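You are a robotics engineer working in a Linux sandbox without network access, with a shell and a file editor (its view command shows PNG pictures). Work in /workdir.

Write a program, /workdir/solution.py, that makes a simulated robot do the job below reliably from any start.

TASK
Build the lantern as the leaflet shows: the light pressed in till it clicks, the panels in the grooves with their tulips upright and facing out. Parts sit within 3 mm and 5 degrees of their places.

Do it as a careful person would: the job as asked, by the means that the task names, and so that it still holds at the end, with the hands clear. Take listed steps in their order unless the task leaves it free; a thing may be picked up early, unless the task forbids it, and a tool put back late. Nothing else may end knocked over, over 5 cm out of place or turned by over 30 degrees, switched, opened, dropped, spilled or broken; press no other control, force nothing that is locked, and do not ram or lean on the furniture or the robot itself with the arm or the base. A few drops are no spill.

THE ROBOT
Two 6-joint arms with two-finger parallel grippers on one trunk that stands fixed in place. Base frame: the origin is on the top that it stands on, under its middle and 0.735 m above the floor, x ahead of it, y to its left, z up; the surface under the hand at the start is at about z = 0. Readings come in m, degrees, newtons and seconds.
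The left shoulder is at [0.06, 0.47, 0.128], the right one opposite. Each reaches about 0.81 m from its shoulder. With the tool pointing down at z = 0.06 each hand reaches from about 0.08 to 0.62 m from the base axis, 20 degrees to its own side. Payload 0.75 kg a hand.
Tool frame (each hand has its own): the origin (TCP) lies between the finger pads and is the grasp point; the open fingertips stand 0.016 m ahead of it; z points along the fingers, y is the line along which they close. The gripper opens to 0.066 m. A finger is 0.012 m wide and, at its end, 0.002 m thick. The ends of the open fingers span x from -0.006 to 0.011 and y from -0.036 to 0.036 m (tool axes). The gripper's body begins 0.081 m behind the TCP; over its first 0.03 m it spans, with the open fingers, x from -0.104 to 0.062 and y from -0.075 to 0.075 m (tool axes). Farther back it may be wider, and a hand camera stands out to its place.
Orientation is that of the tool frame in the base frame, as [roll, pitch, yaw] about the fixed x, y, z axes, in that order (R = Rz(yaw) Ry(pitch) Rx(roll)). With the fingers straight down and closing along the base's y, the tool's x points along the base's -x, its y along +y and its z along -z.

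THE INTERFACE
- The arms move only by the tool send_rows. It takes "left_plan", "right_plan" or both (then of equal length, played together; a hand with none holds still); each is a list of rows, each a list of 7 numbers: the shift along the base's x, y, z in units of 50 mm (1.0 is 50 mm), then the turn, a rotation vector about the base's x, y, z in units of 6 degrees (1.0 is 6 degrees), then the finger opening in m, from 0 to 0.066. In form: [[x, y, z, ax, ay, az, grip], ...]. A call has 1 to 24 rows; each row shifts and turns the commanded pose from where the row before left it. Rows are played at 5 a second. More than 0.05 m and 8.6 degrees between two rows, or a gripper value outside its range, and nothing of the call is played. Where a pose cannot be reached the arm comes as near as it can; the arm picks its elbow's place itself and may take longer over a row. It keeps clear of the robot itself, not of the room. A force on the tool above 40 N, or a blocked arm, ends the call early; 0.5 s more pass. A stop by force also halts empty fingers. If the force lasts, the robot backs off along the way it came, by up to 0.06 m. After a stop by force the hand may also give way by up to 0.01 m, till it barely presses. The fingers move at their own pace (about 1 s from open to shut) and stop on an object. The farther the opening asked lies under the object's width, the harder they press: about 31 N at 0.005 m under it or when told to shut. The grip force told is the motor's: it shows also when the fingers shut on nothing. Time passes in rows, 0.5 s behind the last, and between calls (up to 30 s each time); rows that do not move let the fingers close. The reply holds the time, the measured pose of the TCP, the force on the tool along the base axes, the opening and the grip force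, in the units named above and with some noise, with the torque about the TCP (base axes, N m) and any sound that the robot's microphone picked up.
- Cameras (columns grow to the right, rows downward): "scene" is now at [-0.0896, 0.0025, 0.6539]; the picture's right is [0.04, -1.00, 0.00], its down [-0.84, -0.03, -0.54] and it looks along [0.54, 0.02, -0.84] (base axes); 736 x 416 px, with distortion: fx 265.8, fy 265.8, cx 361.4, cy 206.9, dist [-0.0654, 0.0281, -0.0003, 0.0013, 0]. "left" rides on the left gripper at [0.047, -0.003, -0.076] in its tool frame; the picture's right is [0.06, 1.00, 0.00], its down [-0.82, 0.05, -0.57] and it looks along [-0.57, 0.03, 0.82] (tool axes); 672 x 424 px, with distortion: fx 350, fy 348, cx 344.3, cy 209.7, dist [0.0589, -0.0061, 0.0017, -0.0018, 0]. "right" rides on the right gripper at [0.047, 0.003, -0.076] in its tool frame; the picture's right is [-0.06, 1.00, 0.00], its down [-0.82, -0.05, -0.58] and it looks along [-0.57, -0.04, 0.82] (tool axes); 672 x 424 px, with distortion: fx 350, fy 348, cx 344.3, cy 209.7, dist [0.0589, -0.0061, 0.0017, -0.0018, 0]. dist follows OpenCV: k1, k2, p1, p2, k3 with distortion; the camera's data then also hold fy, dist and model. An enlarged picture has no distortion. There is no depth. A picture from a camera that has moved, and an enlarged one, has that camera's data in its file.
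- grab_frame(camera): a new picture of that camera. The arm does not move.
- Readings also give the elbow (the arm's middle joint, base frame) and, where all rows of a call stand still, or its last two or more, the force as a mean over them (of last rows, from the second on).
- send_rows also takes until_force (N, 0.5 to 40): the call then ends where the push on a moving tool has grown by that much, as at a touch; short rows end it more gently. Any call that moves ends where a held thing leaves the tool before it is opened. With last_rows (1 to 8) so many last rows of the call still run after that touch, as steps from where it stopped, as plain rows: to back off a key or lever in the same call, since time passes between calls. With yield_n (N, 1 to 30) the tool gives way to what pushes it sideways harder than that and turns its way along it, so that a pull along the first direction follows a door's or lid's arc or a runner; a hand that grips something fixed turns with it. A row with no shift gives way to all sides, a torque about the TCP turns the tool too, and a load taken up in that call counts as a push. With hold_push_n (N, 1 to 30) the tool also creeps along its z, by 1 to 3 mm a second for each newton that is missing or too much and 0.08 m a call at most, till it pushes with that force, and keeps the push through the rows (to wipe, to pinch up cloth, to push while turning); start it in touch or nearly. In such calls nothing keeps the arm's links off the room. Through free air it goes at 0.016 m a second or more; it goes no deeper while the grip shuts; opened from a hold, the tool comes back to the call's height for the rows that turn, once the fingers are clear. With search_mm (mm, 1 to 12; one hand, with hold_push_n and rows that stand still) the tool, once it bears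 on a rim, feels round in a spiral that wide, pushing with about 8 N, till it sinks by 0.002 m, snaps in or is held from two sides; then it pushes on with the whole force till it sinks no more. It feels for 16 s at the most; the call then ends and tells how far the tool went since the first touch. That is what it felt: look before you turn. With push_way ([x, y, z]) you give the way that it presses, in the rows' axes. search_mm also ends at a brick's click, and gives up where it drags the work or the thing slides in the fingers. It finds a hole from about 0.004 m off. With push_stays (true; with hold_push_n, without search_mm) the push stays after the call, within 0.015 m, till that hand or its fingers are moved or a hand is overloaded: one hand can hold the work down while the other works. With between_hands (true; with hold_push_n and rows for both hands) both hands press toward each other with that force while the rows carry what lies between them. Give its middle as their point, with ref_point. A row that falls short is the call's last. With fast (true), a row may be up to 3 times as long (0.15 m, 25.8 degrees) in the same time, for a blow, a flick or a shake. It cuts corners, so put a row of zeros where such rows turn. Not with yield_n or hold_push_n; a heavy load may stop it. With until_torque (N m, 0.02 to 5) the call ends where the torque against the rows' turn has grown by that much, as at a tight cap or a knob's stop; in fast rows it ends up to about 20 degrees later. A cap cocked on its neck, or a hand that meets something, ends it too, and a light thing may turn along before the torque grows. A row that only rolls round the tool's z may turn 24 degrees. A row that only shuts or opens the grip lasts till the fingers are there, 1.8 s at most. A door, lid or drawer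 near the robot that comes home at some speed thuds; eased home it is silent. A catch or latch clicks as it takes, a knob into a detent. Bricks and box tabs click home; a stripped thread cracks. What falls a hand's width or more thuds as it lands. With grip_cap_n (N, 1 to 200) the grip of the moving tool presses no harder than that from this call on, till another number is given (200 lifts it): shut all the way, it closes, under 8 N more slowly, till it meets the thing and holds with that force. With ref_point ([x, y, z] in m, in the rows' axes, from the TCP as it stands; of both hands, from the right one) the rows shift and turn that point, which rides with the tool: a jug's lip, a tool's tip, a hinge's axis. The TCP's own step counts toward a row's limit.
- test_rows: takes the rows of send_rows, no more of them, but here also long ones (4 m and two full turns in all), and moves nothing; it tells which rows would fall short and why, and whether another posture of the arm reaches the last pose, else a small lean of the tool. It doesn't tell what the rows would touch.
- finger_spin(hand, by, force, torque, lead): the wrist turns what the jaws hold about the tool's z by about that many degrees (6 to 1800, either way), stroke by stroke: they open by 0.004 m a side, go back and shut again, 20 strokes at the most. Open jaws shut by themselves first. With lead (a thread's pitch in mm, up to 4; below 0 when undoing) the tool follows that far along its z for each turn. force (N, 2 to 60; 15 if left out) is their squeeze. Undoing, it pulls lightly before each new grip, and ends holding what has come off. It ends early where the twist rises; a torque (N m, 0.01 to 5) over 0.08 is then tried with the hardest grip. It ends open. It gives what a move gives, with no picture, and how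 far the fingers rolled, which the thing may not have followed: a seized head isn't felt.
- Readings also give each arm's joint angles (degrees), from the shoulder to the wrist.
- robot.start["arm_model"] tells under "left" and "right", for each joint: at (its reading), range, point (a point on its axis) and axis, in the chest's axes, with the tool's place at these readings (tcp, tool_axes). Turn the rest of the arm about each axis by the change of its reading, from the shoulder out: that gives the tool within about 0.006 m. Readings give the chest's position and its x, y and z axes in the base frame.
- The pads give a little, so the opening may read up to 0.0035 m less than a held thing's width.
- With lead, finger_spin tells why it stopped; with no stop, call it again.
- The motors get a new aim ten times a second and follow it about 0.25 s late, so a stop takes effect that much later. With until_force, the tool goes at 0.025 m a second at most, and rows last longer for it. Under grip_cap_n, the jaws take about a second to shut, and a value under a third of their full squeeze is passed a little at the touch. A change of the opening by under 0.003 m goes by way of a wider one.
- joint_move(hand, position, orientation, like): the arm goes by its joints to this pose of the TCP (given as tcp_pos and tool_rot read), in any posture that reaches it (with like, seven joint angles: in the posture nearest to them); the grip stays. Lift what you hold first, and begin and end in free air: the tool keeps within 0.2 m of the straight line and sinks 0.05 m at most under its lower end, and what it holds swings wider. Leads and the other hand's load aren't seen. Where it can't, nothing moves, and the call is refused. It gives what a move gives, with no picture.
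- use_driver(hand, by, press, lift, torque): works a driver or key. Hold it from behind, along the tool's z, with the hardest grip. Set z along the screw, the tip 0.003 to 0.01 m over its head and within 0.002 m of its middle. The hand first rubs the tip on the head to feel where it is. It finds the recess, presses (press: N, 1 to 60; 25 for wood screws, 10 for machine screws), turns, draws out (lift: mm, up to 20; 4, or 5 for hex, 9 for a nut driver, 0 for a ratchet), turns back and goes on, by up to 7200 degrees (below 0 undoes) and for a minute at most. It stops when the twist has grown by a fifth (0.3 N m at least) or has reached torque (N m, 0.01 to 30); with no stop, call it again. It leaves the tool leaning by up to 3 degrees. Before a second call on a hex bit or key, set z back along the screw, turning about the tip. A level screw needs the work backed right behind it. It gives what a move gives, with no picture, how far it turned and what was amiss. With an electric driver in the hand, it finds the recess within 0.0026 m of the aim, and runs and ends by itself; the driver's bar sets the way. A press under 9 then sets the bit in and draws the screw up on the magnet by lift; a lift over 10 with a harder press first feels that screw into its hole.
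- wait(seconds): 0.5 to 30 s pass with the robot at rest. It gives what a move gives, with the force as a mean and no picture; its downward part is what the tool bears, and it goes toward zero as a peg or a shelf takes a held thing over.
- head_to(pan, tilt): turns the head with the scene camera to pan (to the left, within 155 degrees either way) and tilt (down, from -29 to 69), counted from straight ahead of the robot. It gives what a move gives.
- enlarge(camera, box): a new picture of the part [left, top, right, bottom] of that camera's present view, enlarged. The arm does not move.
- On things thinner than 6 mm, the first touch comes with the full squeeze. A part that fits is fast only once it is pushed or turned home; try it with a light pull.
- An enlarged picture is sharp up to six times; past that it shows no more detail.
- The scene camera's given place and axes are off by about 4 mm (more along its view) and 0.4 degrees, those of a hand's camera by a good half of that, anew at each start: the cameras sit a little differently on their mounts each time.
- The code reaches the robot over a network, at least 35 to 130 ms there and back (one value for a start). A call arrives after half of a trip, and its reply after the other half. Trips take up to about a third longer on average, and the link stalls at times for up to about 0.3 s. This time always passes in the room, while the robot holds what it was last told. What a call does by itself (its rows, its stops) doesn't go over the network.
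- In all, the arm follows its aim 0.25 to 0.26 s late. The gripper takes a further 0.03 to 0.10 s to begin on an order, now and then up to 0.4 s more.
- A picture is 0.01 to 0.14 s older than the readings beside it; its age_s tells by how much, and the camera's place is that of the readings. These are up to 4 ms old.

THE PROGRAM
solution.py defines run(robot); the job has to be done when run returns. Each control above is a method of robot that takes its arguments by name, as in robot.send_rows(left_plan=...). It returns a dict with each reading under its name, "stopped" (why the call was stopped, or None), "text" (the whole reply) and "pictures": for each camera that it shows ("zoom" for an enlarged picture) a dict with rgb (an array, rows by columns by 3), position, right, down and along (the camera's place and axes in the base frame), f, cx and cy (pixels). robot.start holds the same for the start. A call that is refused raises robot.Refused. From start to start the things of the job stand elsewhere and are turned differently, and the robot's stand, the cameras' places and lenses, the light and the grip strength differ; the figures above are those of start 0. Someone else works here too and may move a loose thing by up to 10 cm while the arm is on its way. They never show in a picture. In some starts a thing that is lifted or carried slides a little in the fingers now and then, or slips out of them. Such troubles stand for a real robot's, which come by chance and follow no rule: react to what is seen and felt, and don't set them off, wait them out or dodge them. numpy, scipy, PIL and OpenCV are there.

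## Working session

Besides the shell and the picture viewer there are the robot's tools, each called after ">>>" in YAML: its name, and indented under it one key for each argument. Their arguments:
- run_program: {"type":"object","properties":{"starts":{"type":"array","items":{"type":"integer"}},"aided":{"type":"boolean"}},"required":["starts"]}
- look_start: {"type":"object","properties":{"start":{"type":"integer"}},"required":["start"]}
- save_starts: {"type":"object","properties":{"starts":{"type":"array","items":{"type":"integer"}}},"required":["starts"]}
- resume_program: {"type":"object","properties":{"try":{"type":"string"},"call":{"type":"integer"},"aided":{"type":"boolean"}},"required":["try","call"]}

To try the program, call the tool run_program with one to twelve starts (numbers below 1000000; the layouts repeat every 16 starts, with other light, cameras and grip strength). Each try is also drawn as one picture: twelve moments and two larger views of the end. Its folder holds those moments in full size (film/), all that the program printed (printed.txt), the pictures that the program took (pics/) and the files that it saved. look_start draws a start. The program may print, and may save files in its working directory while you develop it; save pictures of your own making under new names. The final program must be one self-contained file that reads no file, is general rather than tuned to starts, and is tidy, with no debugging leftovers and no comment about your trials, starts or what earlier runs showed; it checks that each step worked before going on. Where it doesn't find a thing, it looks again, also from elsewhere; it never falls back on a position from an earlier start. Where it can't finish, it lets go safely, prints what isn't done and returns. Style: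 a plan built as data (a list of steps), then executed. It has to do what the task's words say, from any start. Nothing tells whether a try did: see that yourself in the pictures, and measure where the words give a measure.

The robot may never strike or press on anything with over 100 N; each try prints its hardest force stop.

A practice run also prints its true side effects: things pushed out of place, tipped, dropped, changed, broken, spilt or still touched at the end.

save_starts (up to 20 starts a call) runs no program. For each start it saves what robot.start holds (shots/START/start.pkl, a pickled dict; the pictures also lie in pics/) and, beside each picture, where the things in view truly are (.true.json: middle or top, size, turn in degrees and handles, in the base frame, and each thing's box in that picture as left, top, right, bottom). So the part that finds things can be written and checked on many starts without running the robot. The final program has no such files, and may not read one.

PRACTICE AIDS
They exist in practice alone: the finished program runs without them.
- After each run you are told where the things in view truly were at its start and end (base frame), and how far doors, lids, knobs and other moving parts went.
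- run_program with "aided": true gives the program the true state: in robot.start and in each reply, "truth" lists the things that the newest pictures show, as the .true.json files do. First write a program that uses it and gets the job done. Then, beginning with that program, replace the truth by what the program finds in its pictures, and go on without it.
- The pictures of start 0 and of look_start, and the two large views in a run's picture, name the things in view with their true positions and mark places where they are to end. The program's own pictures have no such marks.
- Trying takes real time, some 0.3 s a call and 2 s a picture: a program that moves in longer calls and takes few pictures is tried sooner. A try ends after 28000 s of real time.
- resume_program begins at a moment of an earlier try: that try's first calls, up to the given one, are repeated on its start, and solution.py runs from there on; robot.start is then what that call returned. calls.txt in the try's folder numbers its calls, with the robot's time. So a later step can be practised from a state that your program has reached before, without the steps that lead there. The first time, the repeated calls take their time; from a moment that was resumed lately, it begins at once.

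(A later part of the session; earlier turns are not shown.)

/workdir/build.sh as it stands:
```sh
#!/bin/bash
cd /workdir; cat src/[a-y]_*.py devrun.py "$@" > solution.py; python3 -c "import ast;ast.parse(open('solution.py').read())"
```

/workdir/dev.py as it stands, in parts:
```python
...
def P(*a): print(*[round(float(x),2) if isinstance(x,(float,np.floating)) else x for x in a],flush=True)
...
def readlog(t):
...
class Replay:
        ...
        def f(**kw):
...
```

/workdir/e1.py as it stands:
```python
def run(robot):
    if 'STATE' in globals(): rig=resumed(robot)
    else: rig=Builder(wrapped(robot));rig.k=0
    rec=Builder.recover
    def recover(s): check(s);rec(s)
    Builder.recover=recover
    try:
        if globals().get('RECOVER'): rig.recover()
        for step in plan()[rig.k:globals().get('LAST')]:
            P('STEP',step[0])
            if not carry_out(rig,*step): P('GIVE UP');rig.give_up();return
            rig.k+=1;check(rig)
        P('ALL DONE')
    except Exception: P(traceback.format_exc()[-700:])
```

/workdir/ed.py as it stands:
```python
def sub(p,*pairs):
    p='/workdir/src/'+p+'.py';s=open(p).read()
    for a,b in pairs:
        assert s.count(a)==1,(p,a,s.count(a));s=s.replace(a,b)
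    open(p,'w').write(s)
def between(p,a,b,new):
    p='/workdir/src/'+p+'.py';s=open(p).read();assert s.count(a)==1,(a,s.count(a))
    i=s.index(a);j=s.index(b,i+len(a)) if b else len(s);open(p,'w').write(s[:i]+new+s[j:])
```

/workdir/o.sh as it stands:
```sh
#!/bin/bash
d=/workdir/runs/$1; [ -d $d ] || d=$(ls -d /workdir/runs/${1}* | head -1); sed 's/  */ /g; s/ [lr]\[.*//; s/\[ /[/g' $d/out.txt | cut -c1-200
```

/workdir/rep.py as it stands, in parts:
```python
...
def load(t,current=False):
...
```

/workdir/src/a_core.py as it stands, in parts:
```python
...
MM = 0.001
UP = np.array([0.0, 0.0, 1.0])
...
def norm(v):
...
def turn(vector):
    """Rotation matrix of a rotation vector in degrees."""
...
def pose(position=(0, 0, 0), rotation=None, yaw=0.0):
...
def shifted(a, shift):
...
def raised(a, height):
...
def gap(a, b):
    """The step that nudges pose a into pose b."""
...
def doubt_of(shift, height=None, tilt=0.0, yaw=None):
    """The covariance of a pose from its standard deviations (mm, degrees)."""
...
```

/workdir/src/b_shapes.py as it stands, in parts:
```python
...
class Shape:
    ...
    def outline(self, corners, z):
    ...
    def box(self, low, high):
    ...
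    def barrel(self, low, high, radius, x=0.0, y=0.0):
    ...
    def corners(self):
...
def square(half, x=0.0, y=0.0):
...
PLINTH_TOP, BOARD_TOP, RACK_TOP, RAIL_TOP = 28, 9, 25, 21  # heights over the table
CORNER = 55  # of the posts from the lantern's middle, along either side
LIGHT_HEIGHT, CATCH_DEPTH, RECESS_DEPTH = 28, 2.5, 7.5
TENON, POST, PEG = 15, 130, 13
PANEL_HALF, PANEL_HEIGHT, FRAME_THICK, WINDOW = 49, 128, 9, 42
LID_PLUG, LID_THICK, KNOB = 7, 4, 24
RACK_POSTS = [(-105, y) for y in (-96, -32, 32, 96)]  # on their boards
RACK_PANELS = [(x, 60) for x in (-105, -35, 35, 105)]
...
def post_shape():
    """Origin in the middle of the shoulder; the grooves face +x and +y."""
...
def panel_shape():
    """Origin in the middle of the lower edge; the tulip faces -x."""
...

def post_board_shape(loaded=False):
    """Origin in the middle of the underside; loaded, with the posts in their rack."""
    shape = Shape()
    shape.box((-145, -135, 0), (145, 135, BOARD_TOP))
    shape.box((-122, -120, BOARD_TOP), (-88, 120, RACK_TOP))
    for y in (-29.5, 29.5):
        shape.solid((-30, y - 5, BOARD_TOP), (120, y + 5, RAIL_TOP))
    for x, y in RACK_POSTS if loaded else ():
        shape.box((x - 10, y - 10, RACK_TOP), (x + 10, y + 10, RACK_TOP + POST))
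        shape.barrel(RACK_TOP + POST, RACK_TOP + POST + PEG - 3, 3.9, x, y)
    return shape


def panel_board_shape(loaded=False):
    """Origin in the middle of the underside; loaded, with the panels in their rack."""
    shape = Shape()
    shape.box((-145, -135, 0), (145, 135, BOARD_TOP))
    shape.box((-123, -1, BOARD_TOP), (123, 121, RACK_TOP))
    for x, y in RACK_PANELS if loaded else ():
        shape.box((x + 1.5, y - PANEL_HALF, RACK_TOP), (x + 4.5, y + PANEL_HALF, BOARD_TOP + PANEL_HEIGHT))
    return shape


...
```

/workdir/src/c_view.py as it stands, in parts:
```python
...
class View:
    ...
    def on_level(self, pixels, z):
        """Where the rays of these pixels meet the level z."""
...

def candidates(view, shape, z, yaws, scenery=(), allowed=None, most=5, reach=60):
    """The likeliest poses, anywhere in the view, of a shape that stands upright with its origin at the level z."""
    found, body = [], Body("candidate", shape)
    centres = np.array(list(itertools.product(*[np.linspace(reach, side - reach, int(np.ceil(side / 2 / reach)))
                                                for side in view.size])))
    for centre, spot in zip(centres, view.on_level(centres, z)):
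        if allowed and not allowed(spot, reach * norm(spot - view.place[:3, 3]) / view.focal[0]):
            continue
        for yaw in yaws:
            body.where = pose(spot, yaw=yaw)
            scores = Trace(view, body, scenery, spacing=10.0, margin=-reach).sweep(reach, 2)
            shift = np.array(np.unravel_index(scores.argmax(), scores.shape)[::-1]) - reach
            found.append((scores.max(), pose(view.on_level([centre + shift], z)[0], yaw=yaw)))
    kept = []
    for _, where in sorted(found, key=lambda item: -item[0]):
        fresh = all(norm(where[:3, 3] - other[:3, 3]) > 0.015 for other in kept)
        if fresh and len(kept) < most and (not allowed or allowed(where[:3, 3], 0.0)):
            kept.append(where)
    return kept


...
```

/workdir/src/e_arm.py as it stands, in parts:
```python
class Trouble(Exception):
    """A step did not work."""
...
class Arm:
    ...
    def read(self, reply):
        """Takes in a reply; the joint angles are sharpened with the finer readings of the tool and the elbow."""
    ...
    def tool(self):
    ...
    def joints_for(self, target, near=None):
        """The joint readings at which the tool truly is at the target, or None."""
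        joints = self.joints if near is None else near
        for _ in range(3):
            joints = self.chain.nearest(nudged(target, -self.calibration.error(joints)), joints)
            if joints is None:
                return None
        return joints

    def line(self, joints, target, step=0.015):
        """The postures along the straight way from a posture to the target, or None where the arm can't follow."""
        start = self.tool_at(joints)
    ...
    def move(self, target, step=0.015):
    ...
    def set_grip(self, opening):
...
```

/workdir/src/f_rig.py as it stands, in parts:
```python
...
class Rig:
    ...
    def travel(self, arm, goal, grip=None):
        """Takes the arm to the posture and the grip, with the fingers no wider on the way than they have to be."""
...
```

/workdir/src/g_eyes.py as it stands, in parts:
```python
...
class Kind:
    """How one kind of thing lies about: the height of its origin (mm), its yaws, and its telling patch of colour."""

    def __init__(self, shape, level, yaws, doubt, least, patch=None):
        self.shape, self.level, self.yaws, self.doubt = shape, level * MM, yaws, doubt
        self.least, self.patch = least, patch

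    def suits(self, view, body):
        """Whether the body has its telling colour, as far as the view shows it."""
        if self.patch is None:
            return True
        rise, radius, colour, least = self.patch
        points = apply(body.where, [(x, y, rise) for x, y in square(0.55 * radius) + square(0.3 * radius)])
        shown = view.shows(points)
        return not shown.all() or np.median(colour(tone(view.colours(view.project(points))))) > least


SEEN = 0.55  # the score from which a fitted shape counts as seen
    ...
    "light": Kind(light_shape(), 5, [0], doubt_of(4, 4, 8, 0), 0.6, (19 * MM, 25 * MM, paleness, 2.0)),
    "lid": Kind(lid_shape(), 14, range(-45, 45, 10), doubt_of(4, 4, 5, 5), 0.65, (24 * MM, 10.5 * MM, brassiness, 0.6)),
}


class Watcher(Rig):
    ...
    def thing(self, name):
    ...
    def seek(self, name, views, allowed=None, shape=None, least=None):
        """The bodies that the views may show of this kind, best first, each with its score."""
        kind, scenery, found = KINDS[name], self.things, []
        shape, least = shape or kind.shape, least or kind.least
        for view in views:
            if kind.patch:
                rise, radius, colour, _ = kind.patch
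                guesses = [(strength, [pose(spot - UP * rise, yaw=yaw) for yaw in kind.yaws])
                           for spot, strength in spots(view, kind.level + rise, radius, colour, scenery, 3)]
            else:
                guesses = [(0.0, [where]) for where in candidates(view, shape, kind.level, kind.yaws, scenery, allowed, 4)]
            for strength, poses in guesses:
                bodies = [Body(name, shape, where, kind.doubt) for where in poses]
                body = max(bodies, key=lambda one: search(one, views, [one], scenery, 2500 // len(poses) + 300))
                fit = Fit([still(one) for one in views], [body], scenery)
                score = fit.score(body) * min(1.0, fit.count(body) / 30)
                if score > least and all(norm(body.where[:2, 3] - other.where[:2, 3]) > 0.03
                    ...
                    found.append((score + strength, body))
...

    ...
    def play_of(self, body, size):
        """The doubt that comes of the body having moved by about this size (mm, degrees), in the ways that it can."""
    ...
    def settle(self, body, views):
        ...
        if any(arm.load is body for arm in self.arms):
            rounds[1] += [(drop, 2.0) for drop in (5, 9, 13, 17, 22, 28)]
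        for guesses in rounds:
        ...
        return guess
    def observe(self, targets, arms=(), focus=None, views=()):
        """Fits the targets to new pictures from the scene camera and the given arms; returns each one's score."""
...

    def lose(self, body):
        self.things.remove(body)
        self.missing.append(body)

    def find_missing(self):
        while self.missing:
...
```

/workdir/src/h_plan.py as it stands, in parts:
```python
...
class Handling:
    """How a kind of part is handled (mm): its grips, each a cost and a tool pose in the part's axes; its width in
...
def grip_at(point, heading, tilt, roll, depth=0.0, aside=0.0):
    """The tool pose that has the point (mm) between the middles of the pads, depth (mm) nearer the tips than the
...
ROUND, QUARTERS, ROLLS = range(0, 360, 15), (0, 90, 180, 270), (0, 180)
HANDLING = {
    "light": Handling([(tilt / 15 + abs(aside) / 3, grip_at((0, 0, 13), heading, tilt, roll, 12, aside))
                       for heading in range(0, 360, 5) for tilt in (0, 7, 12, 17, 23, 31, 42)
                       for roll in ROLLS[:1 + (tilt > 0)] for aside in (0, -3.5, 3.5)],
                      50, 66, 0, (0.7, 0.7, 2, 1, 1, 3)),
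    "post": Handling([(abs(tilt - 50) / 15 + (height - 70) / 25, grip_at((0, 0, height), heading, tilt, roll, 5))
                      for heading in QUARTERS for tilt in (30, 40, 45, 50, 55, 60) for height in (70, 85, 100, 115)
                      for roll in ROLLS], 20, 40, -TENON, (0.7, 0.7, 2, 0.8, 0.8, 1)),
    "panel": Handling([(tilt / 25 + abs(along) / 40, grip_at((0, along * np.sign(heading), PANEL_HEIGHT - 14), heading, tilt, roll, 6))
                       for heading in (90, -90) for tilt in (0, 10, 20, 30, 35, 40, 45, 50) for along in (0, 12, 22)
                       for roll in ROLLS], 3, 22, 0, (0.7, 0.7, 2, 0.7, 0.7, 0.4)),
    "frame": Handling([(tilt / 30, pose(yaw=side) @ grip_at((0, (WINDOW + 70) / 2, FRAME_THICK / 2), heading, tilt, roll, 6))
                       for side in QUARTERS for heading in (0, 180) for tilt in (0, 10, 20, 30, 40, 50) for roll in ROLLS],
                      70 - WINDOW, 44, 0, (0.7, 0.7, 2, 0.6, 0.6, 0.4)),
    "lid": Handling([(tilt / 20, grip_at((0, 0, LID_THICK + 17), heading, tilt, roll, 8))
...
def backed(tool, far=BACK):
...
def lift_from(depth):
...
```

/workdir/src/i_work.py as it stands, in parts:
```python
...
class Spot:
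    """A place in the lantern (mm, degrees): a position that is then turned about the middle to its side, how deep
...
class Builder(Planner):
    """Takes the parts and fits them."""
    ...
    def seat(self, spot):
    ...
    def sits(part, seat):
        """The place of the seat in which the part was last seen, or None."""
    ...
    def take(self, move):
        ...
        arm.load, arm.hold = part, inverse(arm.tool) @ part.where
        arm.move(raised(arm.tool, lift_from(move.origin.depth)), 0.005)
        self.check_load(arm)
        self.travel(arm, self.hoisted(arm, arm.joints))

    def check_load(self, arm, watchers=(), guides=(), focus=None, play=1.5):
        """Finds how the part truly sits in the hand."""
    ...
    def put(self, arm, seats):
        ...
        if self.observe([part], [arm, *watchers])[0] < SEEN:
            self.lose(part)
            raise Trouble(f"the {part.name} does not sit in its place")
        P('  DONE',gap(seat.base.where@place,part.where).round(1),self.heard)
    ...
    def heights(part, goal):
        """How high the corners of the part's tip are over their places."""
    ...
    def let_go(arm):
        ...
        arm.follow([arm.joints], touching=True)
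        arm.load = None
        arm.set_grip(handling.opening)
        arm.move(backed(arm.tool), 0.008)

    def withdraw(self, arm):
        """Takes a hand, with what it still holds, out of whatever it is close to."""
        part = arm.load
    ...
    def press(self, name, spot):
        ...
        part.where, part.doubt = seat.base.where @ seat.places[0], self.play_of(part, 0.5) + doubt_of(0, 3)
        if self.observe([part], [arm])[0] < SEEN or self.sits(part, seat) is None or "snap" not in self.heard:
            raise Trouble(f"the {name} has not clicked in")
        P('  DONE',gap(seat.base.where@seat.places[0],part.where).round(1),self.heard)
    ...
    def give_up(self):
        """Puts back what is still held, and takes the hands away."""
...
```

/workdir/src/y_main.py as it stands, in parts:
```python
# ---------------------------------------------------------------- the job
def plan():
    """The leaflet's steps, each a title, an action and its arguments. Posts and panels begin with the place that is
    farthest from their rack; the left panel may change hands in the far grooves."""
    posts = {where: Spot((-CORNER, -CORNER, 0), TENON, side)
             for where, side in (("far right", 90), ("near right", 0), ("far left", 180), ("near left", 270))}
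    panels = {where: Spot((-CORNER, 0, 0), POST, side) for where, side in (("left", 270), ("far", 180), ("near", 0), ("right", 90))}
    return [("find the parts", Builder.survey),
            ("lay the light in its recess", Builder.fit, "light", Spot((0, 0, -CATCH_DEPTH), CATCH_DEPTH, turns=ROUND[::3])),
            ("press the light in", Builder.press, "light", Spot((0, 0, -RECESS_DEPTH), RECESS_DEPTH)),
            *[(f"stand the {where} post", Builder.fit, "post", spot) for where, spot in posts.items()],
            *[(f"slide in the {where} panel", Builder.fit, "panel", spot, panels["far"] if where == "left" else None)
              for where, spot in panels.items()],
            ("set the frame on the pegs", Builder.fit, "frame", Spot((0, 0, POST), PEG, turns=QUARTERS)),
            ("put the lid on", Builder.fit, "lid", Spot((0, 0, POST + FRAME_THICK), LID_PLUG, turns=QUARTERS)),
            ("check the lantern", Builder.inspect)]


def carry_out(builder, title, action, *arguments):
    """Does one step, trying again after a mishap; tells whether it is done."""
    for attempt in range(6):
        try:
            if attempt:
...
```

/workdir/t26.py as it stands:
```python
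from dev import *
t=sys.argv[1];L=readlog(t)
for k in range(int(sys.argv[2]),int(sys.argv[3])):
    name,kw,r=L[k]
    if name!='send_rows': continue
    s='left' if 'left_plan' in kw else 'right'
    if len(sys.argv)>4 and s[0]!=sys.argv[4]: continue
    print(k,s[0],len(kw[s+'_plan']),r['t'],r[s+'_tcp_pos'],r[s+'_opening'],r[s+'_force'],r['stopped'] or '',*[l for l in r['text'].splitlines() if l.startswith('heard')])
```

View /workdir/pics/m.png

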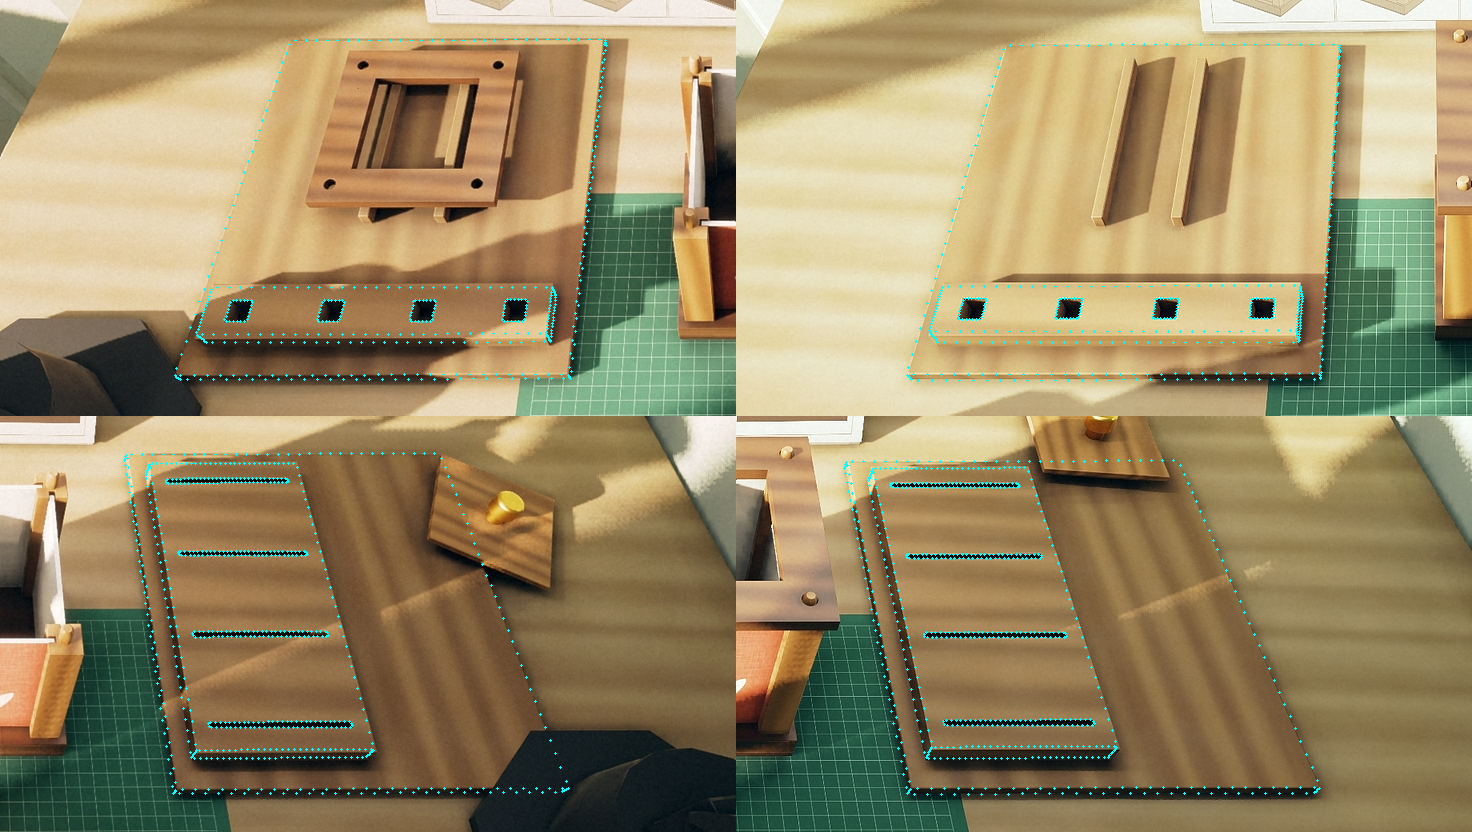

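```bash
cd /workdir && cat > /tmp/e.py <<'E'
from ed import *
sub('a_core' if 'def post_board_shape' in open('/workdir/src/a_core.py').read() else 'b_shapes',
('''    for x, y in RACK_POSTS if loaded else ():
        shape.box((x - 10, y - 10, RACK_TOP), (x + 10, y + 10, RACK_TOP + POST))
        shape.barrel(RACK_TOP + POST, RACK_TOP + POST + PEG - 3, 3.9, x, y)
''','''    for x, y in RACK_POSTS:
        if loaded:
            shape.box((x - 10, y - 10, RACK_TOP), (x + 10, y + 10, RACK_TOP + POST))
            shape.barrel(RACK_TOP + POST, RACK_TOP + POST + PEG - 3, 3.9, x, y)
        else:
            shape.outline(square(7.5, x, y), RACK_TOP)
'''),
('''    for x, y in RACK_PANELS if loaded else ():
        shape.box((x + 1.5, y - PANEL_HALF, RACK_TOP), (x + 4.5, y + PANEL_HALF, BOARD_TOP + PANEL_HEIGHT))
''','''    for x, y in RACK_PANELS:
        if loaded:
            shape.box((x + 1.5, y - PANEL_HALF, RACK_TOP), (x + 4.5, y + PANEL_HALF, BOARD_TOP + PANEL_HEIGHT))
        else:
            shape.outline([(x - 2, y - 50), (x + 2, y - 50), (x + 2, y + 50), (x - 2, y + 50)], RACK_TOP)
'''))
sub('c_view',('''def candidates(view, shape, z, yaws, scenery=(), allowed=None, most=5, reach=60):
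    """The likeliest poses, anywhere in the view, of a shape that stands upright with its origin at the level z."""
''','''def candidates(view, shape, z, stances, scenery=(), allowed=None, most=4, reach=60):
    """The likeliest poses of a shape that has one of the stances at any point of the level z in the view."""
'''),('''        for yaw in yaws:
            body.where = pose(spot, yaw=yaw)
''','''        for stance in stances:
            body.where = shifted(stance, spot)
'''),('pose(view.on_level([centre + shift], z)[0], yaw=yaw)','shifted(stance, view.on_level([centre + shift], z)[0])'))
sub('g_eyes',('''    """How one kind of thing lies about: the height of its origin (mm), its yaws, and its telling patch of colour."""

    def __init__(self, shape, level, yaws, doubt, least, patch=None):
        self.shape, self.level, self.yaws, self.doubt = shape, level * MM, yaws, doubt
        self.least, self.patch = least, patch
''','''    """How one kind of thing lies about: the height of its origin (mm), or of its middle if it has toppled, its yaws
    and their doubt; the score from which it counts as found; and its telling patch of colour."""

    def __init__(self, shape, level, yaws, doubt, least, patch=None, toppled=False):
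        rest = pose(rotation=turn([0, 90, 0])) @ pose(-shape.corners().mean(0)) if toppled else pose()
        self.shape, self.level, self.stances = shape, level * MM, [pose(yaw=yaw) @ rest for yaw in yaws]
        self.doubt, self.least, self.patch = doubt, least, patch
'''),
('''brassiness, 0.6)),
''','''brassiness, 0.6)),
    "post": Kind(post_shape(), 18, range(0, 360, 6), doubt_of(5, 7, 5, 3), 0.66, toppled=True),
    "panel": Kind(panel_shape(), 14, range(0, 180, 6), doubt_of(5, 8, 5, 3), 0.7, toppled=True),
'''),
('[pose(spot - UP * rise, yaw=yaw) for yaw in kind.yaws]','[shifted(stance, spot - UP * rise) for stance in kind.stances]'),
('kind.level, kind.yaws, scenery, allowed, 4)','kind.level, kind.stances, scenery, allowed)'),
('(5, 9, 13, 17, 22, 28)','(5, 9, 13, 17, 22, 27, 32)'),
('''    def lose(self, body):
        self.things.remove(body)
        self.missing.append(body)

''',''))
sub('h_plan',
('''    "post": Handling([(abs(tilt - 50) / 15 + (height - 70) / 25, grip_at((0, 0, height), heading, tilt, roll, 5))
                      for heading in QUARTERS for tilt in (30, 40, 45, 50, 55, 60) for height in (70, 85, 100, 115)
                      for roll in ROLLS], 20, 40, -TENON, (0.7, 0.7, 2, 0.8, 0.8, 1)),
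''','''    "post": Handling([(abs(tilt - 50) / 15 + (height - 70) / 25 + (depth - 5) / 3, grip_at((0, 0, height), heading, tilt, roll, depth))
                      for heading in QUARTERS for tilt in (30, 40, 45, 50, 55, 60, 70, 80, 90)
                      for height in (70, 85, 100, 115) for roll in ROLLS for depth in (5, 12)],
                     20, 40, -TENON, (0.7, 0.7, 2, 0.8, 0.8, 1)),
'''),
('''    "frame": Handling([(tilt / 30, pose(yaw=side) @ grip_at((0, (WINDOW + 70) / 2, FRAME_THICK / 2), heading, tilt, roll, 6))
                       for side in QUARTERS for heading in (0, 180) for tilt in (0, 10, 20, 30, 40, 50) for roll in ROLLS],
''','''    "frame": Handling([(tilt / 30 + (depth - 6) / 4,
                        pose(yaw=side) @ grip_at((0, (WINDOW + 70) / 2, FRAME_THICK / 2), heading, tilt, roll, depth))
                       for side in QUARTERS for heading in (0, 180) for tilt in (0, 10, 20, 30, 40, 50)
                       for roll in ROLLS for depth in (6, 14.5)],
'''))
sub('i_work',
('''        arm.move(raised(arm.tool, lift_from(move.origin.depth)), 0.005)
        self.check_load(arm)
''','''        level = part.where[2, 3] + lift_from(move.origin.depth)
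        while part.where[2, 3] < level - 0.01:
            arm.move(raised(arm.tool, level - part.where[2, 3]), 0.005)
            self.check_load(arm)
'''),
('''            self.lose(part)
            raise Trouble(f"the {part.name} does not sit''','''            raise Trouble(f"the {part.name} does not sit'''),
('''            arm.load = None
            self.lose(part)
''','''            ends = [seat.base.where @ place for seat in (self.move.origin, self.move.seat) for place in seat.places]
            arm.load, part.where = None, min(ends, key=lambda end: norm(gap(part.where, end)))
            part.doubt = self.play_of(part, 2.0)
'''),
('''"""Takes a hand, with what it still holds, out of whatever it is close to."""''','''"""Takes a hand, with what it still holds, out of whatever it is close to. A part that has left the hand is
        first looked for at the nearer end of its way."""'''),
('''        if self.observe([part], [arm])[0] < SEEN or self.sits(part, seat) is None or "snap" not in self.heard:
''','''        seen = self.observe([part], [arm])[0] > SEEN and self.sits(part, seat) is not None
        if not seen or ("snap" not in self.heard and self.heights(part, seat.base.where @ seat.places[0]).max() > 1 * MM):
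'''))
between('y_main','def plan():','def carry_out','''def plan():
    """The leaflet's steps, each a title, an action and its arguments. Posts and panels begin with the place that is
    farthest from their rack. Where one grip won't do, a post is first stood in its hole any way round, and the left
    panel changes hands in the far grooves."""
    posts = {"far right": 90, "near right": 0, "far left": 180, "near left": 270}
    panels = {"left": 270, "far": 180, "near": 0, "right": 90}
    hole = functools.partial(Spot, (-CORNER, -CORNER, 0), TENON)
    grooves = functools.partial(Spot, (-CORNER, 0, 0), POST)
    return [("find the parts", Builder.survey),
            ("lay the light in its recess", Builder.fit, "light", Spot((0, 0, -CATCH_DEPTH), CATCH_DEPTH, turns=ROUND[::3])),
            ("press the light in", Builder.press, "light", Spot((0, 0, -RECESS_DEPTH), RECESS_DEPTH)),
            *[(f"stand the {where} post", Builder.fit, "post", hole(side), hole(side, QUARTERS))
              for where, side in posts.items()],
            *[(f"slide in the {where} panel", Builder.fit, "panel", grooves(side), where == "left" and grooves(panels["far"]))
              for where, side in panels.items()],
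            ("set the frame on the pegs", Builder.fit, "frame", Spot((0, 0, POST), PEG, turns=QUARTERS)),
            ("put the lid on", Builder.fit, "lid", Spot((0, 0, POST + FRAME_THICK), LID_PLUG, turns=QUARTERS)),
            ("check the lantern", Builder.inspect)]


''')
E
PYTHONPATH=. python3 /tmp/e.py; for t in 97 98 99 100 104; do ./o.sh 026_start$t | grep -B1 "STEP stand the far right" -B3 | grep DONE; done; ls runs/026_start98/state* | tr '\n' ' '
```

```text
 DONE [0.2 -0. 0.1 -0.1 0.1 -0. ] heard: snap
 DONE [0.2 -0. 1.2 -0.1 0.3 -0. ] heard: snap
 DONE [0.2 -0. 0.6 -0.3 0.3 -0. ] heard: snap
 DONE [0.1 -0. 0.3 -0.2 0.3 -0. ] heard: snap
 DONE [0. -0.1 0.5 0. 0.2 -0.1] heard: snap
runs/026_start98/state_134.pkl runs/026_start98/state_186.pkl runs/026_start98/state_228.pkl runs/026_start98/state_265.pkl runs/026_start98/state_315.pkl runs/026_start98/state_360.pkl runs/026_start98/state_405.pkl runs/026_start98/state_45.pkl runs/026_start98/state_453.pkl runs/026_start98/state_492.pkl runs/026_start98/state_535.pkl runs/026_start98/state_541.pkl runs/026_start98/state_82.pkl runs/026_start98/state_96.pkl 
```

```bash
cd /workdir && cat > /tmp/e.py <<'E'
from ed import *
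sub('i_work',('''        while part.where[2, 3] < level - 0.01:
            arm.move(raised(arm.tool, level - part.where[2, 3]), 0.005)
            self.check_load(arm)
        self.travel(arm, self.hoisted(arm, arm.joints))
''','''        for _ in range(3):
            arm.move(raised(arm.tool, level - part.where[2, 3]), 0.005)
            self.check_load(arm)
            if part.where[2, 3] > level - 0.01:
                self.travel(arm, self.hoisted(arm, arm.joints))
                return
        raise Trouble(f"the {part.name} does not come free")
'''),('.max() > 1 * MM):','.mean() > 1.5 * MM):'))
E
PYTHONPATH=. python3 /tmp/e.py; cat > e3.py <<'E'
# fault injection (aided runs only; the truth is used just to pick the faults)
FAULTS={(445,-531):[('post',1,'drop',(.07,0)),('panel',1,'slip'),('frame',1,'drop',(-.03,.1))],
 (307,-455):[('post',2,'drop',(-.07,-.03)),('frame',1,'drop',(0,.25))],
 (206,-458):[('post',4,'drop',(0,.12)),('panel',2,'slip')],
 (290,-384):[('post',3,'plinth',(.05,-.06)),('panel',3,'slip'),('frame',1,'drop',(-.07,.02))],
 (214,-401):[('light',1,'drop',(.05,-.06)),('post',1,'slip'),('panel',2,'quit')],
 (149,-358):[('post',2,'quit')]}
_run=run
def run(robot):
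    puck=[t['centre'] for t in robot.start['truth'] if t['name']=='puck light'] if isinstance(robot.start['truth'],list) else [t['centre'] for t in robot.start['truth']['things'] if t['name']=='puck light']
    faults=FAULTS[min(FAULTS,key=lambda k:norm(np.array(k)*MM-puck[0][:2]))];P('faults',faults)
    take,hoisted,count=Builder.take,Builder.hoisted,{}
    def take2(s,move):
        n=move.part.name;count[n]=count.get(n,0)+1;f=next((f for f in faults if f[:2]==(n,count[n])),None);arm=move.arm
        if f and f[2]=='slip': Builder.hoisted=lambda s,a,q:q
        try: take(s,move)
        finally: Builder.hoisted=hoisted
        if not f: return
        P('FAULT',s.robot.n,f)
        if f[2]=='quit': s.give_up();raise ValueError('quit')
        if f[2]=='plinth':
            for b in [s.thing('plinth'),*s.fitted]: b.where=shifted(b.where,[*f[3],0])
            raise Trouble('injected')
        if f[2]=='drop':
            arm.move(shifted(arm.tool,[*f[3],0]));arm.move(raised(arm.tool,-.025))
        arm.grip=.066;s.robot.send_rows(**{arm.side+'_plan':[[0,0,0,0,0,0,HANDLING[n].width+.004]]*2})
        load,arm.load=arm.load,None
        if f[2]=='drop': arm.set_grip(.066);arm.move(backed(arm.tool,.06))
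        arm.set_grip(0);arm.load=load;load.where=arm.tool@arm.hold
        raise Trouble('injected')
    Builder.take=take2;_run(robot)
E
./build.sh e1.py e3.py; python3 - <<'E'
import sys;sys.path.insert(0,'/workdir')
from dev import *
t=readlog('023_start50')[0][2]['truth'];print(type(t),str(t)[:200])
E
python3 synth.py 0 6
```

```text
<class 'list'> [{'name': 'lantern plinth', 'centre': [0.316, -0.075, 0.014], 'size': [0.14, 0.14, 0.028], 'yaw': -90.0, 'tilt': 0, 'foot_top_z': [0.0, 0.028]}, {'name': 'grooved post', 'centre': [0.261, 0.301, 0.089
0 li r2.1 t0|po l2.0 t50|po l1.8 t45|po r1.8 t50|po l2.0 t50|pa r2.7 t30|pa r2.0 t20|pa r0.9 t0|pa r1.1 t0|fr l3.7 t20|li r0.6 t0 19s
6 li r2.3 t0|po l1.4 t50|po l2.1 t40|po l1.4 t50|po l1.4 t50|pa r3.7 t40|pa l2.3 t30|pa r3.7 t40|pa r2.1 t30|pa r3.5 t20|fr l1.8 t0|li r1.7 t15 20s
```

```bash
cd /workdir && sed -i 's/(0,.25)/(0,.22)/' e3.py && ./build.sh e1.py e3.py
```

```text
(no output)
```

>>> run_program:
  starts: [2,3,4,6,12,1]
  aided: true

```text
start 2: the program ran to its end; ended at 723 s after 365 calls; force stops 1, the hardest at 41 N; side effects: none; picture: runs/027_start2/film.png
truly, at the start (base frame, m): lantern plinth middle [0.316, -0.075, 0.014], turned -90.0 degrees; grooved post middle [0.261, 0.301, 0.089], turned 0.0 degrees; tulip panel middle [0.264, -0.295, 0.073], turned -90.0 degrees; grooved post middle [0.261, 0.237, 0.089], turned 0.0 degrees; tulip panel middle [0.334, -0.295, 0.073], turned -90.0 degrees; grooved post middle [0.261, 0.173, 0.089], turned 180.0 degrees; tulip panel middle [0.404, -0.295, 0.073], turned -90.0 degrees; grooved post middle [0.261, 0.109, 0.089], turned -90.0 degrees; tulip panel middle [0.474, -0.295, 0.073], turned -90.0 degrees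; top frame middle [0.411, 0.205, 0.026], turned -90.0 degrees; lantern lid middle [0.3, -0.497, 0.026], turned 12.0 degrees; puck light middle [0.445, -0.531, 0.014], turned -11.0 degrees; post board middle [0.366, 0.205, 0.013], turned -90.0 degrees; panel board middle [0.366, -0.355, 0.013], turned -90.0 degrees; lantern leaflet middle [0.632, -0.073, 0.133], turned -91.0 degrees
truly, at the end (base frame, m): lantern plinth middle [0.316, -0.075, 0.014], turned -90.0 degrees; grooved post middle [0.337, 0.307, 0.019], turned -1.0 degrees; tulip panel middle [0.264, -0.295, 0.073], turned -90.0 degrees; grooved post middle [0.261, -0.13, 0.092], turned 0.0 degrees; tulip panel middle [0.334, -0.295, 0.073], turned -90.0 degrees; grooved post middle [0.371, -0.13, 0.092], turned 90.0 degrees; tulip panel middle [0.404, -0.295, 0.073], turned -90.0 degrees; grooved post middle [0.371, -0.02, 0.092], turned 179.0 degrees; tulip panel middle [0.474, -0.295, 0.073], turned -90.0 degrees; top frame middle [0.412, 0.205, 0.026], turned -91.0 degrees; lantern lid middle [0.3, -0.497, 0.026], turned 12.0 degrees; puck light middle [0.316, -0.075, 0.035], turned 79.0 degrees; panel board middle [0.366, -0.355, 0.013], turned -90.0 degrees; post board middle [0.366, 0.205, 0.013], turned -90.0 degrees
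stand the far right post: injected
stand the far right post: the left arm was stopped: stopped in row 17 (left hand): the force on the tool passed its limit at 41 N (the readings are from after the stop); the commanded pose is now the measured one
stand the near left post: no arm can bring a post to its place
stand the near left post: no arm can bring a post to its place
stand the near left post: no arm can bring a post to its place
stand the near left post: no arm can bring a post to its place
stand the near left post: no arm can bring a post to its place
stand the near left post: no arm can bring a post to its place

start 3: the program ran to its end; ended at 709 s after 394 calls; force stops 0; side effects: none; picture: runs/027_start3/film.png
truly, at the start (base frame, m): lantern plinth middle [0.316, -0.075, 0.014], turned -90.0 degrees; grooved post middle [0.261, 0.301, 0.089], turned 0.0 degrees; tulip panel middle [0.262, -0.307, 0.073], turned -94.0 degrees; grooved post middle [0.261, 0.237, 0.089], turned 0.0 degrees; tulip panel middle [0.332, -0.312, 0.073], turned -94.0 degrees; grooved post middle [0.261, 0.173, 0.089], turned 180.0 degrees; tulip panel middle [0.402, -0.317, 0.073], turned -94.0 degrees; grooved post middle [0.261, 0.109, 0.089], turned -90.0 degrees; tulip panel middle [0.471, -0.322, 0.073], turned -94.0 degrees; top frame middle [0.411, 0.205, 0.026], turned -90.0 degrees; lantern lid middle [0.495, -0.472, 0.027], turned -132.0 degrees; puck light middle [0.307, -0.455, 0.023], turned 41.0 degrees; post board middle [0.366, 0.205, 0.013], turned -90.0 degrees; lantern leaflet middle [0.632, -0.057, 0.133], turned -89.0 degrees; panel board middle [0.359, -0.374, 0.013], turned -94.0 degrees
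truly, at the end (base frame, m): lantern plinth middle [0.316, -0.075, 0.014], turned -90.0 degrees; grooved post middle [0.371, -0.13, 0.092], turned 90.0 degrees; tulip panel middle [0.262, -0.307, 0.073], turned -94.0 degrees; grooved post middle [0.19, 0.295, 0.01], turned -6.0 degrees; tulip panel middle [0.332, -0.312, 0.073], turned -94.0 degrees; grooved post middle [0.371, -0.02, 0.092], turned 180.0 degrees; tulip panel middle [0.402, -0.317, 0.073], turned -94.0 degrees; grooved post middle [0.261, -0.13, 0.092], turned 0.0 degrees; tulip panel middle [0.471, -0.322, 0.073], turned -94.0 degrees; top frame middle [0.411, 0.205, 0.026], turned -90.0 degrees; lantern lid middle [0.495, -0.472, 0.027], turned -132.0 degrees; puck light middle [0.316, -0.075, 0.034], turned 91.0 degrees; panel board middle [0.359, -0.374, 0.013], turned -94.0 degrees; post board middle [0.366, 0.205, 0.013], turned -90.0 degrees
truly, parts that move: door lever turns from 0 (shut) to 40 (open) degrees: -0 at the start, -0 to -0 on the way, -0 at the end
stand the near right post: injected
stand the near left post: no arm can bring a post to its place
stand the near left post: no arm can bring a post to its place
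stand the near left post: no arm can bring a post to its place
stand the near left post: no arm can bring a post to its place
stand the near left post: no arm can bring a post to its place
stand the near left post: no arm can bring a post to its place

start 4: the program ran to its end; ended at 799 s after 445 calls; force stops 0; side effects: none; picture: runs/027_start4/film.png
truly, at the start (base frame, m): lantern plinth middle [0.316, -0.075, 0.014], turned -90.0 degrees; grooved post middle [0.261, 0.301, 0.089], turned 0.0 degrees; tulip panel middle [0.264, -0.295, 0.073], turned -90.0 degrees; grooved post middle [0.261, 0.237, 0.089], turned 0.0 degrees; tulip panel middle [0.334, -0.295, 0.073], turned -90.0 degrees; grooved post middle [0.261, 0.173, 0.089], turned 180.0 degrees; tulip panel middle [0.404, -0.295, 0.073], turned -90.0 degrees; grooved post middle [0.261, 0.109, 0.089], turned -90.0 degrees; tulip panel middle [0.474, -0.295, 0.073], turned -90.0 degrees; top frame middle [0.411, 0.205, 0.026], turned -90.0 degrees; lantern lid middle [0.522, -0.439, 0.026], turned 49.0 degrees; puck light middle [0.206, -0.458, 0.02], turned 25.0 degrees; post board middle [0.366, 0.205, 0.013], turned -90.0 degrees; panel board middle [0.366, -0.355, 0.013], turned -90.0 degrees; lantern leaflet middle [0.63, -0.07, 0.133], turned -91.0 degrees
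truly, at the end (base frame, m): lantern plinth middle [0.316, -0.075, 0.014], turned -90.0 degrees; grooved post middle [0.371, -0.13, 0.092], turned 90.0 degrees; tulip panel middle [0.264, -0.295, 0.073], turned -90.0 degrees; grooved post middle [0.261, -0.13, 0.092], turned 0.0 degrees; tulip panel middle [0.334, -0.295, 0.073], turned -90.0 degrees; grooved post middle [0.371, -0.02, 0.092], turned -180.0 degrees; tulip panel middle [0.404, -0.295, 0.073], turned -90.0 degrees; grooved post middle [0.293, 0.339, 0.019], turned 177.0 degrees; tulip panel middle [0.474, -0.295, 0.073], turned -90.0 degrees; top frame middle [0.413, 0.205, 0.026], turned -91.0 degrees; lantern lid middle [0.522, -0.439, 0.026], turned 49.0 degrees; puck light middle [0.316, -0.075, 0.034], turned 70.0 degrees; panel board middle [0.366, -0.355, 0.013], turned -90.0 degrees; post board middle [0.366, 0.205, 0.013], turned -90.0 degrees
truly, parts that move: door turns from 0 (shut) to 100 (open) degrees: 0 at the start, 0 to 0 on the way, 0 at the end; door lever turns from 0 (shut) to 40 (open) degrees: -0 at the start, -0 to -0 on the way, -0 at the end
stand the near left post: injected
stand the near left post: no arm can bring a post to its place
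stand the near left post: no arm can bring a post to its place
stand the near left post: no arm can bring a post to its place
stand the near left post: no arm can bring a post to its place
stand the near left post: no arm can bring a post to its place

start 6: the program ran to its end; ended at 1109 s after 700 calls; force stops 0; side effects: none; picture: runs/027_start6/film.png
truly, at the start (base frame, m): lantern plinth middle [0.316, 0.025, 0.014], turned -90.0 degrees; grooved post middle [0.261, 0.401, 0.089], turned 0.0 degrees; tulip panel middle [0.264, -0.195, 0.073], turned -90.0 degrees; grooved post middle [0.261, 0.337, 0.089], turned 0.0 degrees; tulip panel middle [0.334, -0.195, 0.073], turned -90.0 degrees; grooved post middle [0.261, 0.273, 0.089], turned -180.0 degrees; tulip panel middle [0.404, -0.195, 0.073], turned -90.0 degrees; grooved post middle [0.261, 0.209, 0.089], turned -90.0 degrees; tulip panel middle [0.474, -0.195, 0.073], turned -90.0 degrees; top frame middle [0.411, 0.305, 0.026], turned -90.0 degrees; lantern lid middle [0.527, -0.338, 0.025], turned 151.0 degrees; puck light middle [0.29, -0.384, 0.023], turned 165.0 degrees; panel board middle [0.366, -0.255, 0.013], turned -90.0 degrees; post board middle [0.366, 0.305, 0.013], turned -90.0 degrees; lantern leaflet middle [0.627, 0.031, 0.133], turned -89.0 degrees
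truly, at the end (base frame, m): lantern plinth middle [0.316, 0.025, 0.014], turned -90.0 degrees; grooved post middle [0.371, -0.03, 0.092], turned 90.0 degrees; grooved post middle [0.261, -0.03, 0.092], turned 0.0 degrees; tulip panel middle [0.316, 0.08, 0.092], turned 180.0 degrees; grooved post middle [0.261, 0.08, 0.092], turned -90.0 degrees; grooved post middle [0.371, 0.08, 0.092], turned -180.0 degrees; tulip panel middle [0.261, 0.026, 0.092], turned -90.0 degrees; top frame middle [0.315, 0.025, 0.163], turned -90.0 degrees; lantern lid middle [0.316, 0.024, 0.178], turned 180.0 degrees; post board middle [0.366, 0.305, 0.013], turned -90.0 degrees; panel board middle [0.366, -0.255, 0.013], turned -90.0 degrees
stand the far left post: injected
slide in the far panel: injected
set the frame on the pegs: injected

start 12: the program ran to its end; ended at 723 s after 450 calls; force stops 0; side effects: none; picture: runs/027_start12/film.png
truly, at the start (base frame, m): lantern plinth middle [0.316, -0.025, 0.014], turned -90.0 degrees; grooved post middle [0.261, 0.351, 0.089], turned 0.0 degrees; tulip panel middle [0.26, -0.259, 0.073], turned -88.0 degrees; grooved post middle [0.261, 0.287, 0.089], turned 0.0 degrees; tulip panel middle [0.33, -0.256, 0.073], turned -88.0 degrees; grooved post middle [0.261, 0.223, 0.089], turned 180.0 degrees; tulip panel middle [0.4, -0.254, 0.073], turned -88.0 degrees; grooved post middle [0.261, 0.159, 0.089], turned -90.0 degrees; tulip panel middle [0.47, -0.252, 0.073], turned -88.0 degrees; top frame middle [0.411, 0.255, 0.026], turned -90.0 degrees; lantern lid middle [0.472, -0.402, 0.027], turned 134.0 degrees; puck light middle [0.214, -0.401, 0.021], turned -131.0 degrees; post board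 middle [0.366, 0.255, 0.013], turned -90.0 degrees; panel board middle [0.364, -0.315, 0.013], turned -88.0 degrees; lantern leaflet middle [0.632, -0.05, 0.133], turned -91.0 degrees
truly, at the end (base frame, m): lantern plinth middle [0.316, -0.025, 0.014], turned -90.0 degrees; grooved post middle [0.371, -0.08, 0.092], turned 90.0 degrees; tulip panel middle [0.26, -0.259, 0.073], turned -88.0 degrees; grooved post middle [0.261, -0.08, 0.092], turned 0.0 degrees; tulip panel middle [0.33, -0.256, 0.073], turned -88.0 degrees; grooved post middle [0.261, 0.03, 0.092], turned -90.0 degrees; tulip panel middle [0.371, -0.025, 0.092], turned 90.0 degrees; grooved post middle [0.371, 0.03, 0.092], turned -180.0 degrees; tulip panel middle [0.47, -0.252, 0.073], turned -88.0 degrees; top frame middle [0.411, 0.255, 0.026], turned -90.0 degrees; lantern lid middle [0.472, -0.402, 0.027], turned 134.0 degrees; puck light middle [0.316, -0.025, 0.035], turned -167.0 degrees; panel board middle [0.364, -0.315, 0.013], turned -88.0 degrees; post board middle [0.366, 0.255, 0.013], turned -90.0 degrees
lay the light in its recess: the light is no longer where it was
stand the far right post: injected

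start 1: the program ran to its end; ended at 487 s after 291 calls; force stops 0; side effects: none; picture: runs/027_start1/film.png
truly, at the start (base frame, m): lantern plinth middle [0.216, -0.025, 0.014], turned -90.0 degrees; grooved post middle [0.161, 0.351, 0.089], turned 0.0 degrees; tulip panel middle [0.164, -0.245, 0.073], turned -90.0 degrees; grooved post middle [0.161, 0.287, 0.089], turned 0.0 degrees; tulip panel middle [0.234, -0.245, 0.073], turned -90.0 degrees; grooved post middle [0.161, 0.223, 0.089], turned -180.0 degrees; tulip panel middle [0.304, -0.245, 0.073], turned -90.0 degrees; grooved post middle [0.161, 0.159, 0.089], turned -90.0 degrees; tulip panel middle [0.374, -0.245, 0.073], turned -90.0 degrees; top frame middle [0.311, 0.255, 0.026], turned -90.0 degrees; lantern lid middle [0.338, -0.457, 0.025], turned 66.0 degrees; puck light middle [0.149, -0.358, 0.023], turned 121.0 degrees; post board middle [0.266, 0.255, 0.013], turned -90.0 degrees; lantern leaflet middle [0.526, 0.065, 0.133], turned -91.0 degrees; panel board middle [0.266, -0.305, 0.013], turned -90.0 degrees
truly, at the end (base frame, m): lantern plinth middle [0.216, -0.024, 0.014], turned -90.0 degrees; grooved post middle [0.161, 0.351, 0.089], turned 0.0 degrees; tulip panel middle [0.166, -0.245, 0.073], turned -90.0 degrees; grooved post middle [0.271, -0.079, 0.092], turned 90.0 degrees; tulip panel middle [0.234, -0.245, 0.073], turned -90.0 degrees; grooved post middle [0.161, 0.223, 0.089], turned -180.0 degrees; tulip panel middle [0.304, -0.245, 0.073], turned -90.0 degrees; grooved post middle [0.161, 0.159, 0.089], turned -89.0 degrees; tulip panel middle [0.374, -0.245, 0.073], turned -90.0 degrees; top frame middle [0.311, 0.255, 0.026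], turned -90.0 degrees; lantern lid middle [0.338, -0.457, 0.025], turned 66.0 degrees; puck light middle [0.216, -0.024, 0.034], turned -60.0 degrees; panel board middle [0.266, -0.305, 0.013], turned -90.0 degrees; post board middle [0.266, 0.255, 0.013], turned -90.0 degrees
lay the light in its recess: the right arm was stopped: out of reach
```

```bash
cd /workdir; ./o.sh 027_start2 | sed -n '/FAULT/,/^take/p' | cut -c1-120 | tail -22; n=$(./o.sh 027_start2 | grep "TROUBLE.*stopped" | cut -d' ' -f2); python3 t26.py 027_start2 $((n-4)) $((n+4)); echo; ./o.sh 027_start1 | sed -n '/STEP lay/,/STEP press/p' | grep -v -E "obs.*(post|board|frame)" | cut -c1-120
```

```text
 obs 122 post board 0.64 [-0.1 -0. -0. 0. -0. 0. ] 0.6s
 obs 123 panel board 0.66 [-0.1 0.1 -0. 0. 0. -0. ] 0.6s
 obs 124 post 0.91 [0.1 0. 0. 0. -0. -0.3] 0.3s
 obs 125 post 0.93 [-0. -0. -0.1 0. 0. 0.1] 0.2s
 obs 126 post 0.89 [0.2 0. 0. 0. -0.1 -0.2] 0.2s
 obs 127 post 0.15 [0. 0. 0. 0. 0. 0.] 0.7s
 route 1 2 29 [23. 23.]
 route 1 2 29 [23. 23.]
 obs 131 post 0.25 [0. 0. 0. 0. 0. 0.]
 obs 132 panel 0.98 [-0.3 -0.2 -0. 0. 0.1 -0.1] 0.3s
 obs 133 panel 0.97 [-0.2 -0.1 -0.1 -0. 0.1 0. ] 0.3s
 obs 134 panel 0.98 [-0.2 0.1 -0.1 0.1 0.1 0.1] 0.3s
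 obs 135 panel 0.88 [0.5 -0.2 0.2 -0. -0.3 -0. ] 0.3s
 obs 136 frame 0.93 [0.2 0.1 -0.2 0. -0. 0. ] 0.4s
 obs 137 lid 0.92 [0. -0.1 -0.1 -0.1 0.1 -0. ] 0.2s
 route 1 2 29 [23. 23.]
 obs 141 post 0.64 [4.6 -0.6 -5.8 -0.3 -0.7 -0.1] 0.4s
 obs 142 post 0.69 [-2.3 0.1 0.3 -11.7 -169.6 26.7] 0.4s
 route 1 2 35 [23. 23.]
 route 1 2 35 [23. 23.]
 obs 147 post 0.59 [3.6 -0.1 -3.5 4. -7.2 3. ]
take post left 2.12 [32. 23. 98. 27. 103. 32.] [54. 43. 62. 46. 40. 123.]
148 r 24 295.4 [0.3125, -0.4435, 0.3647] 0.0661 [0.3, 0.2, -3.6] 
149 r 3 296.6 [0.3091, -0.4483, 0.368] 0.0661 [-0.6, -1.7, -4.2] 
150 l 2 298.0 [0.3114, 0.4481, 0.3704] 0.04 [-1.7, 0.0, -1.9] 
151 l 20 301.9 [0.2978, 0.2378, 0.1679] 0.038 [3.1, -2.1, -3.0] stopped in row 17 (left hand): the force on the tool passed its limit at 41 N (the readings are from after the stop); the commanded pose is now the measured one
152 l 17 305.9 [0.3112, 0.4488, 0.3806] 0.04 [1.0, 0.8, -0.7] 
153 l 2 307.3 [0.3112, 0.4488, 0.3806] 0.0661 [-0.2, 1.5, -0.1] 

STEP lay the light in its recess
take light right 6.12 [64. -20. 152. -8. 58. -33.] [69. 38. 68. 4. 86. 13.]
 route 211 4 72 [23. 5.]
 obs 95 light 0.87 [0.1 -0.1 0.3 -0.2 -0.2 0. ]
TROUBLE 97 lay the light in its recess the right arm was stopped: out of reach
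state 97 332 MB
 route 13 2 48 [6. 23.]
 obs 102 plinth 0.92 [-0.2 -0.2 0. -0. -0. -0. ] 0.2s
 obs 105 light 0.88 [0.1 -0.1 -0.5 0.3 0. -0. ] 0.2s
 obs 110 panel 0.98 [-0. -0.8 -1.1 -0.2 2.2 -0.3] 0.5s
 route 1 2 32 [23. 23.]
 route 1 2 32 [23. 23.]
 obs 115 panel 0.95 [-0.3 0.4 1.1 -0.1 -0.1 0.1]
 obs 116 panel 0.95 [-0.4 -0.3 -0. -0. 0.1 -0. ] 0.3s
 obs 117 panel 0.79 [-0.8 -0.3 -0.6 -0.2 0.4 0.4] 0.3s
 obs 118 panel 0.59 [-0.1 -0.1 -0. 0. 0. 0.4] 0.3s
 route 1 2 21 [23. 22.]
 route 1 2 21 [23. 22.]
 obs 122 panel 0.87 [0.9 -0.4 0.8 -0.2 -0.8 -0.5]
 obs 124 lid 0.92 [0. -0.1 -0.2 0.1 0.1 0.1] 0.2s
take light right 5.58 [62. -16. 149. -8. 62. 156.] [68. 19. 100. 9. 45. -29.]
 route 49 4 53 [23. 4.]
 obs 153 light 0.82 [-0.1 0.1 0.3 -0.2 0. 0. ]
 trim 155 [0.1 -0.6 0. ] -> [0.1 -0.6 0. ] [-0.1 -0. -0. ] 0
 obs 159 light 0.77 [-0.4 0.1 0.1 0.3 -0.1 0. ]
 route 1 2 7 [7. 9.]
 route 105 4 74 [9. 23.]
 route 1 2 35 [23. 23.]
 route 1 2 35 [23. 23.]
 obs 165 plinth 0.92 [0.2 0.1 0. 0. -0. -0.1] 0.1s
 obs 169 light 0.76 [0.3 -0.1 -0.1 -0.2 0.4 0. ]
 trim 170 [-0.4 0.9 -0.2] -> [0.4 -0.4 -0.4] [-0.2 -0.2 -0.1] 2
 obs 175 light 0.75 [-0.4 0.3 0.4 -0.5 -0.2 -0. ]
 obs 179 light 0.77 [0.1 -0.2 0. 0. -0.2 0. ]
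 stab [0.1 0. -1.4 -0.7 -0.4 -0.5] [-2.1 -5.7 3.3]
 obs 187 light 0.77 [0.2 0. 1.1 -0.5 -0.3 0. ]
 DONE [0.1 0. 1.1 -0.5 -0.3 0. ] 
state 187 332 MB
STEP press the light in
```

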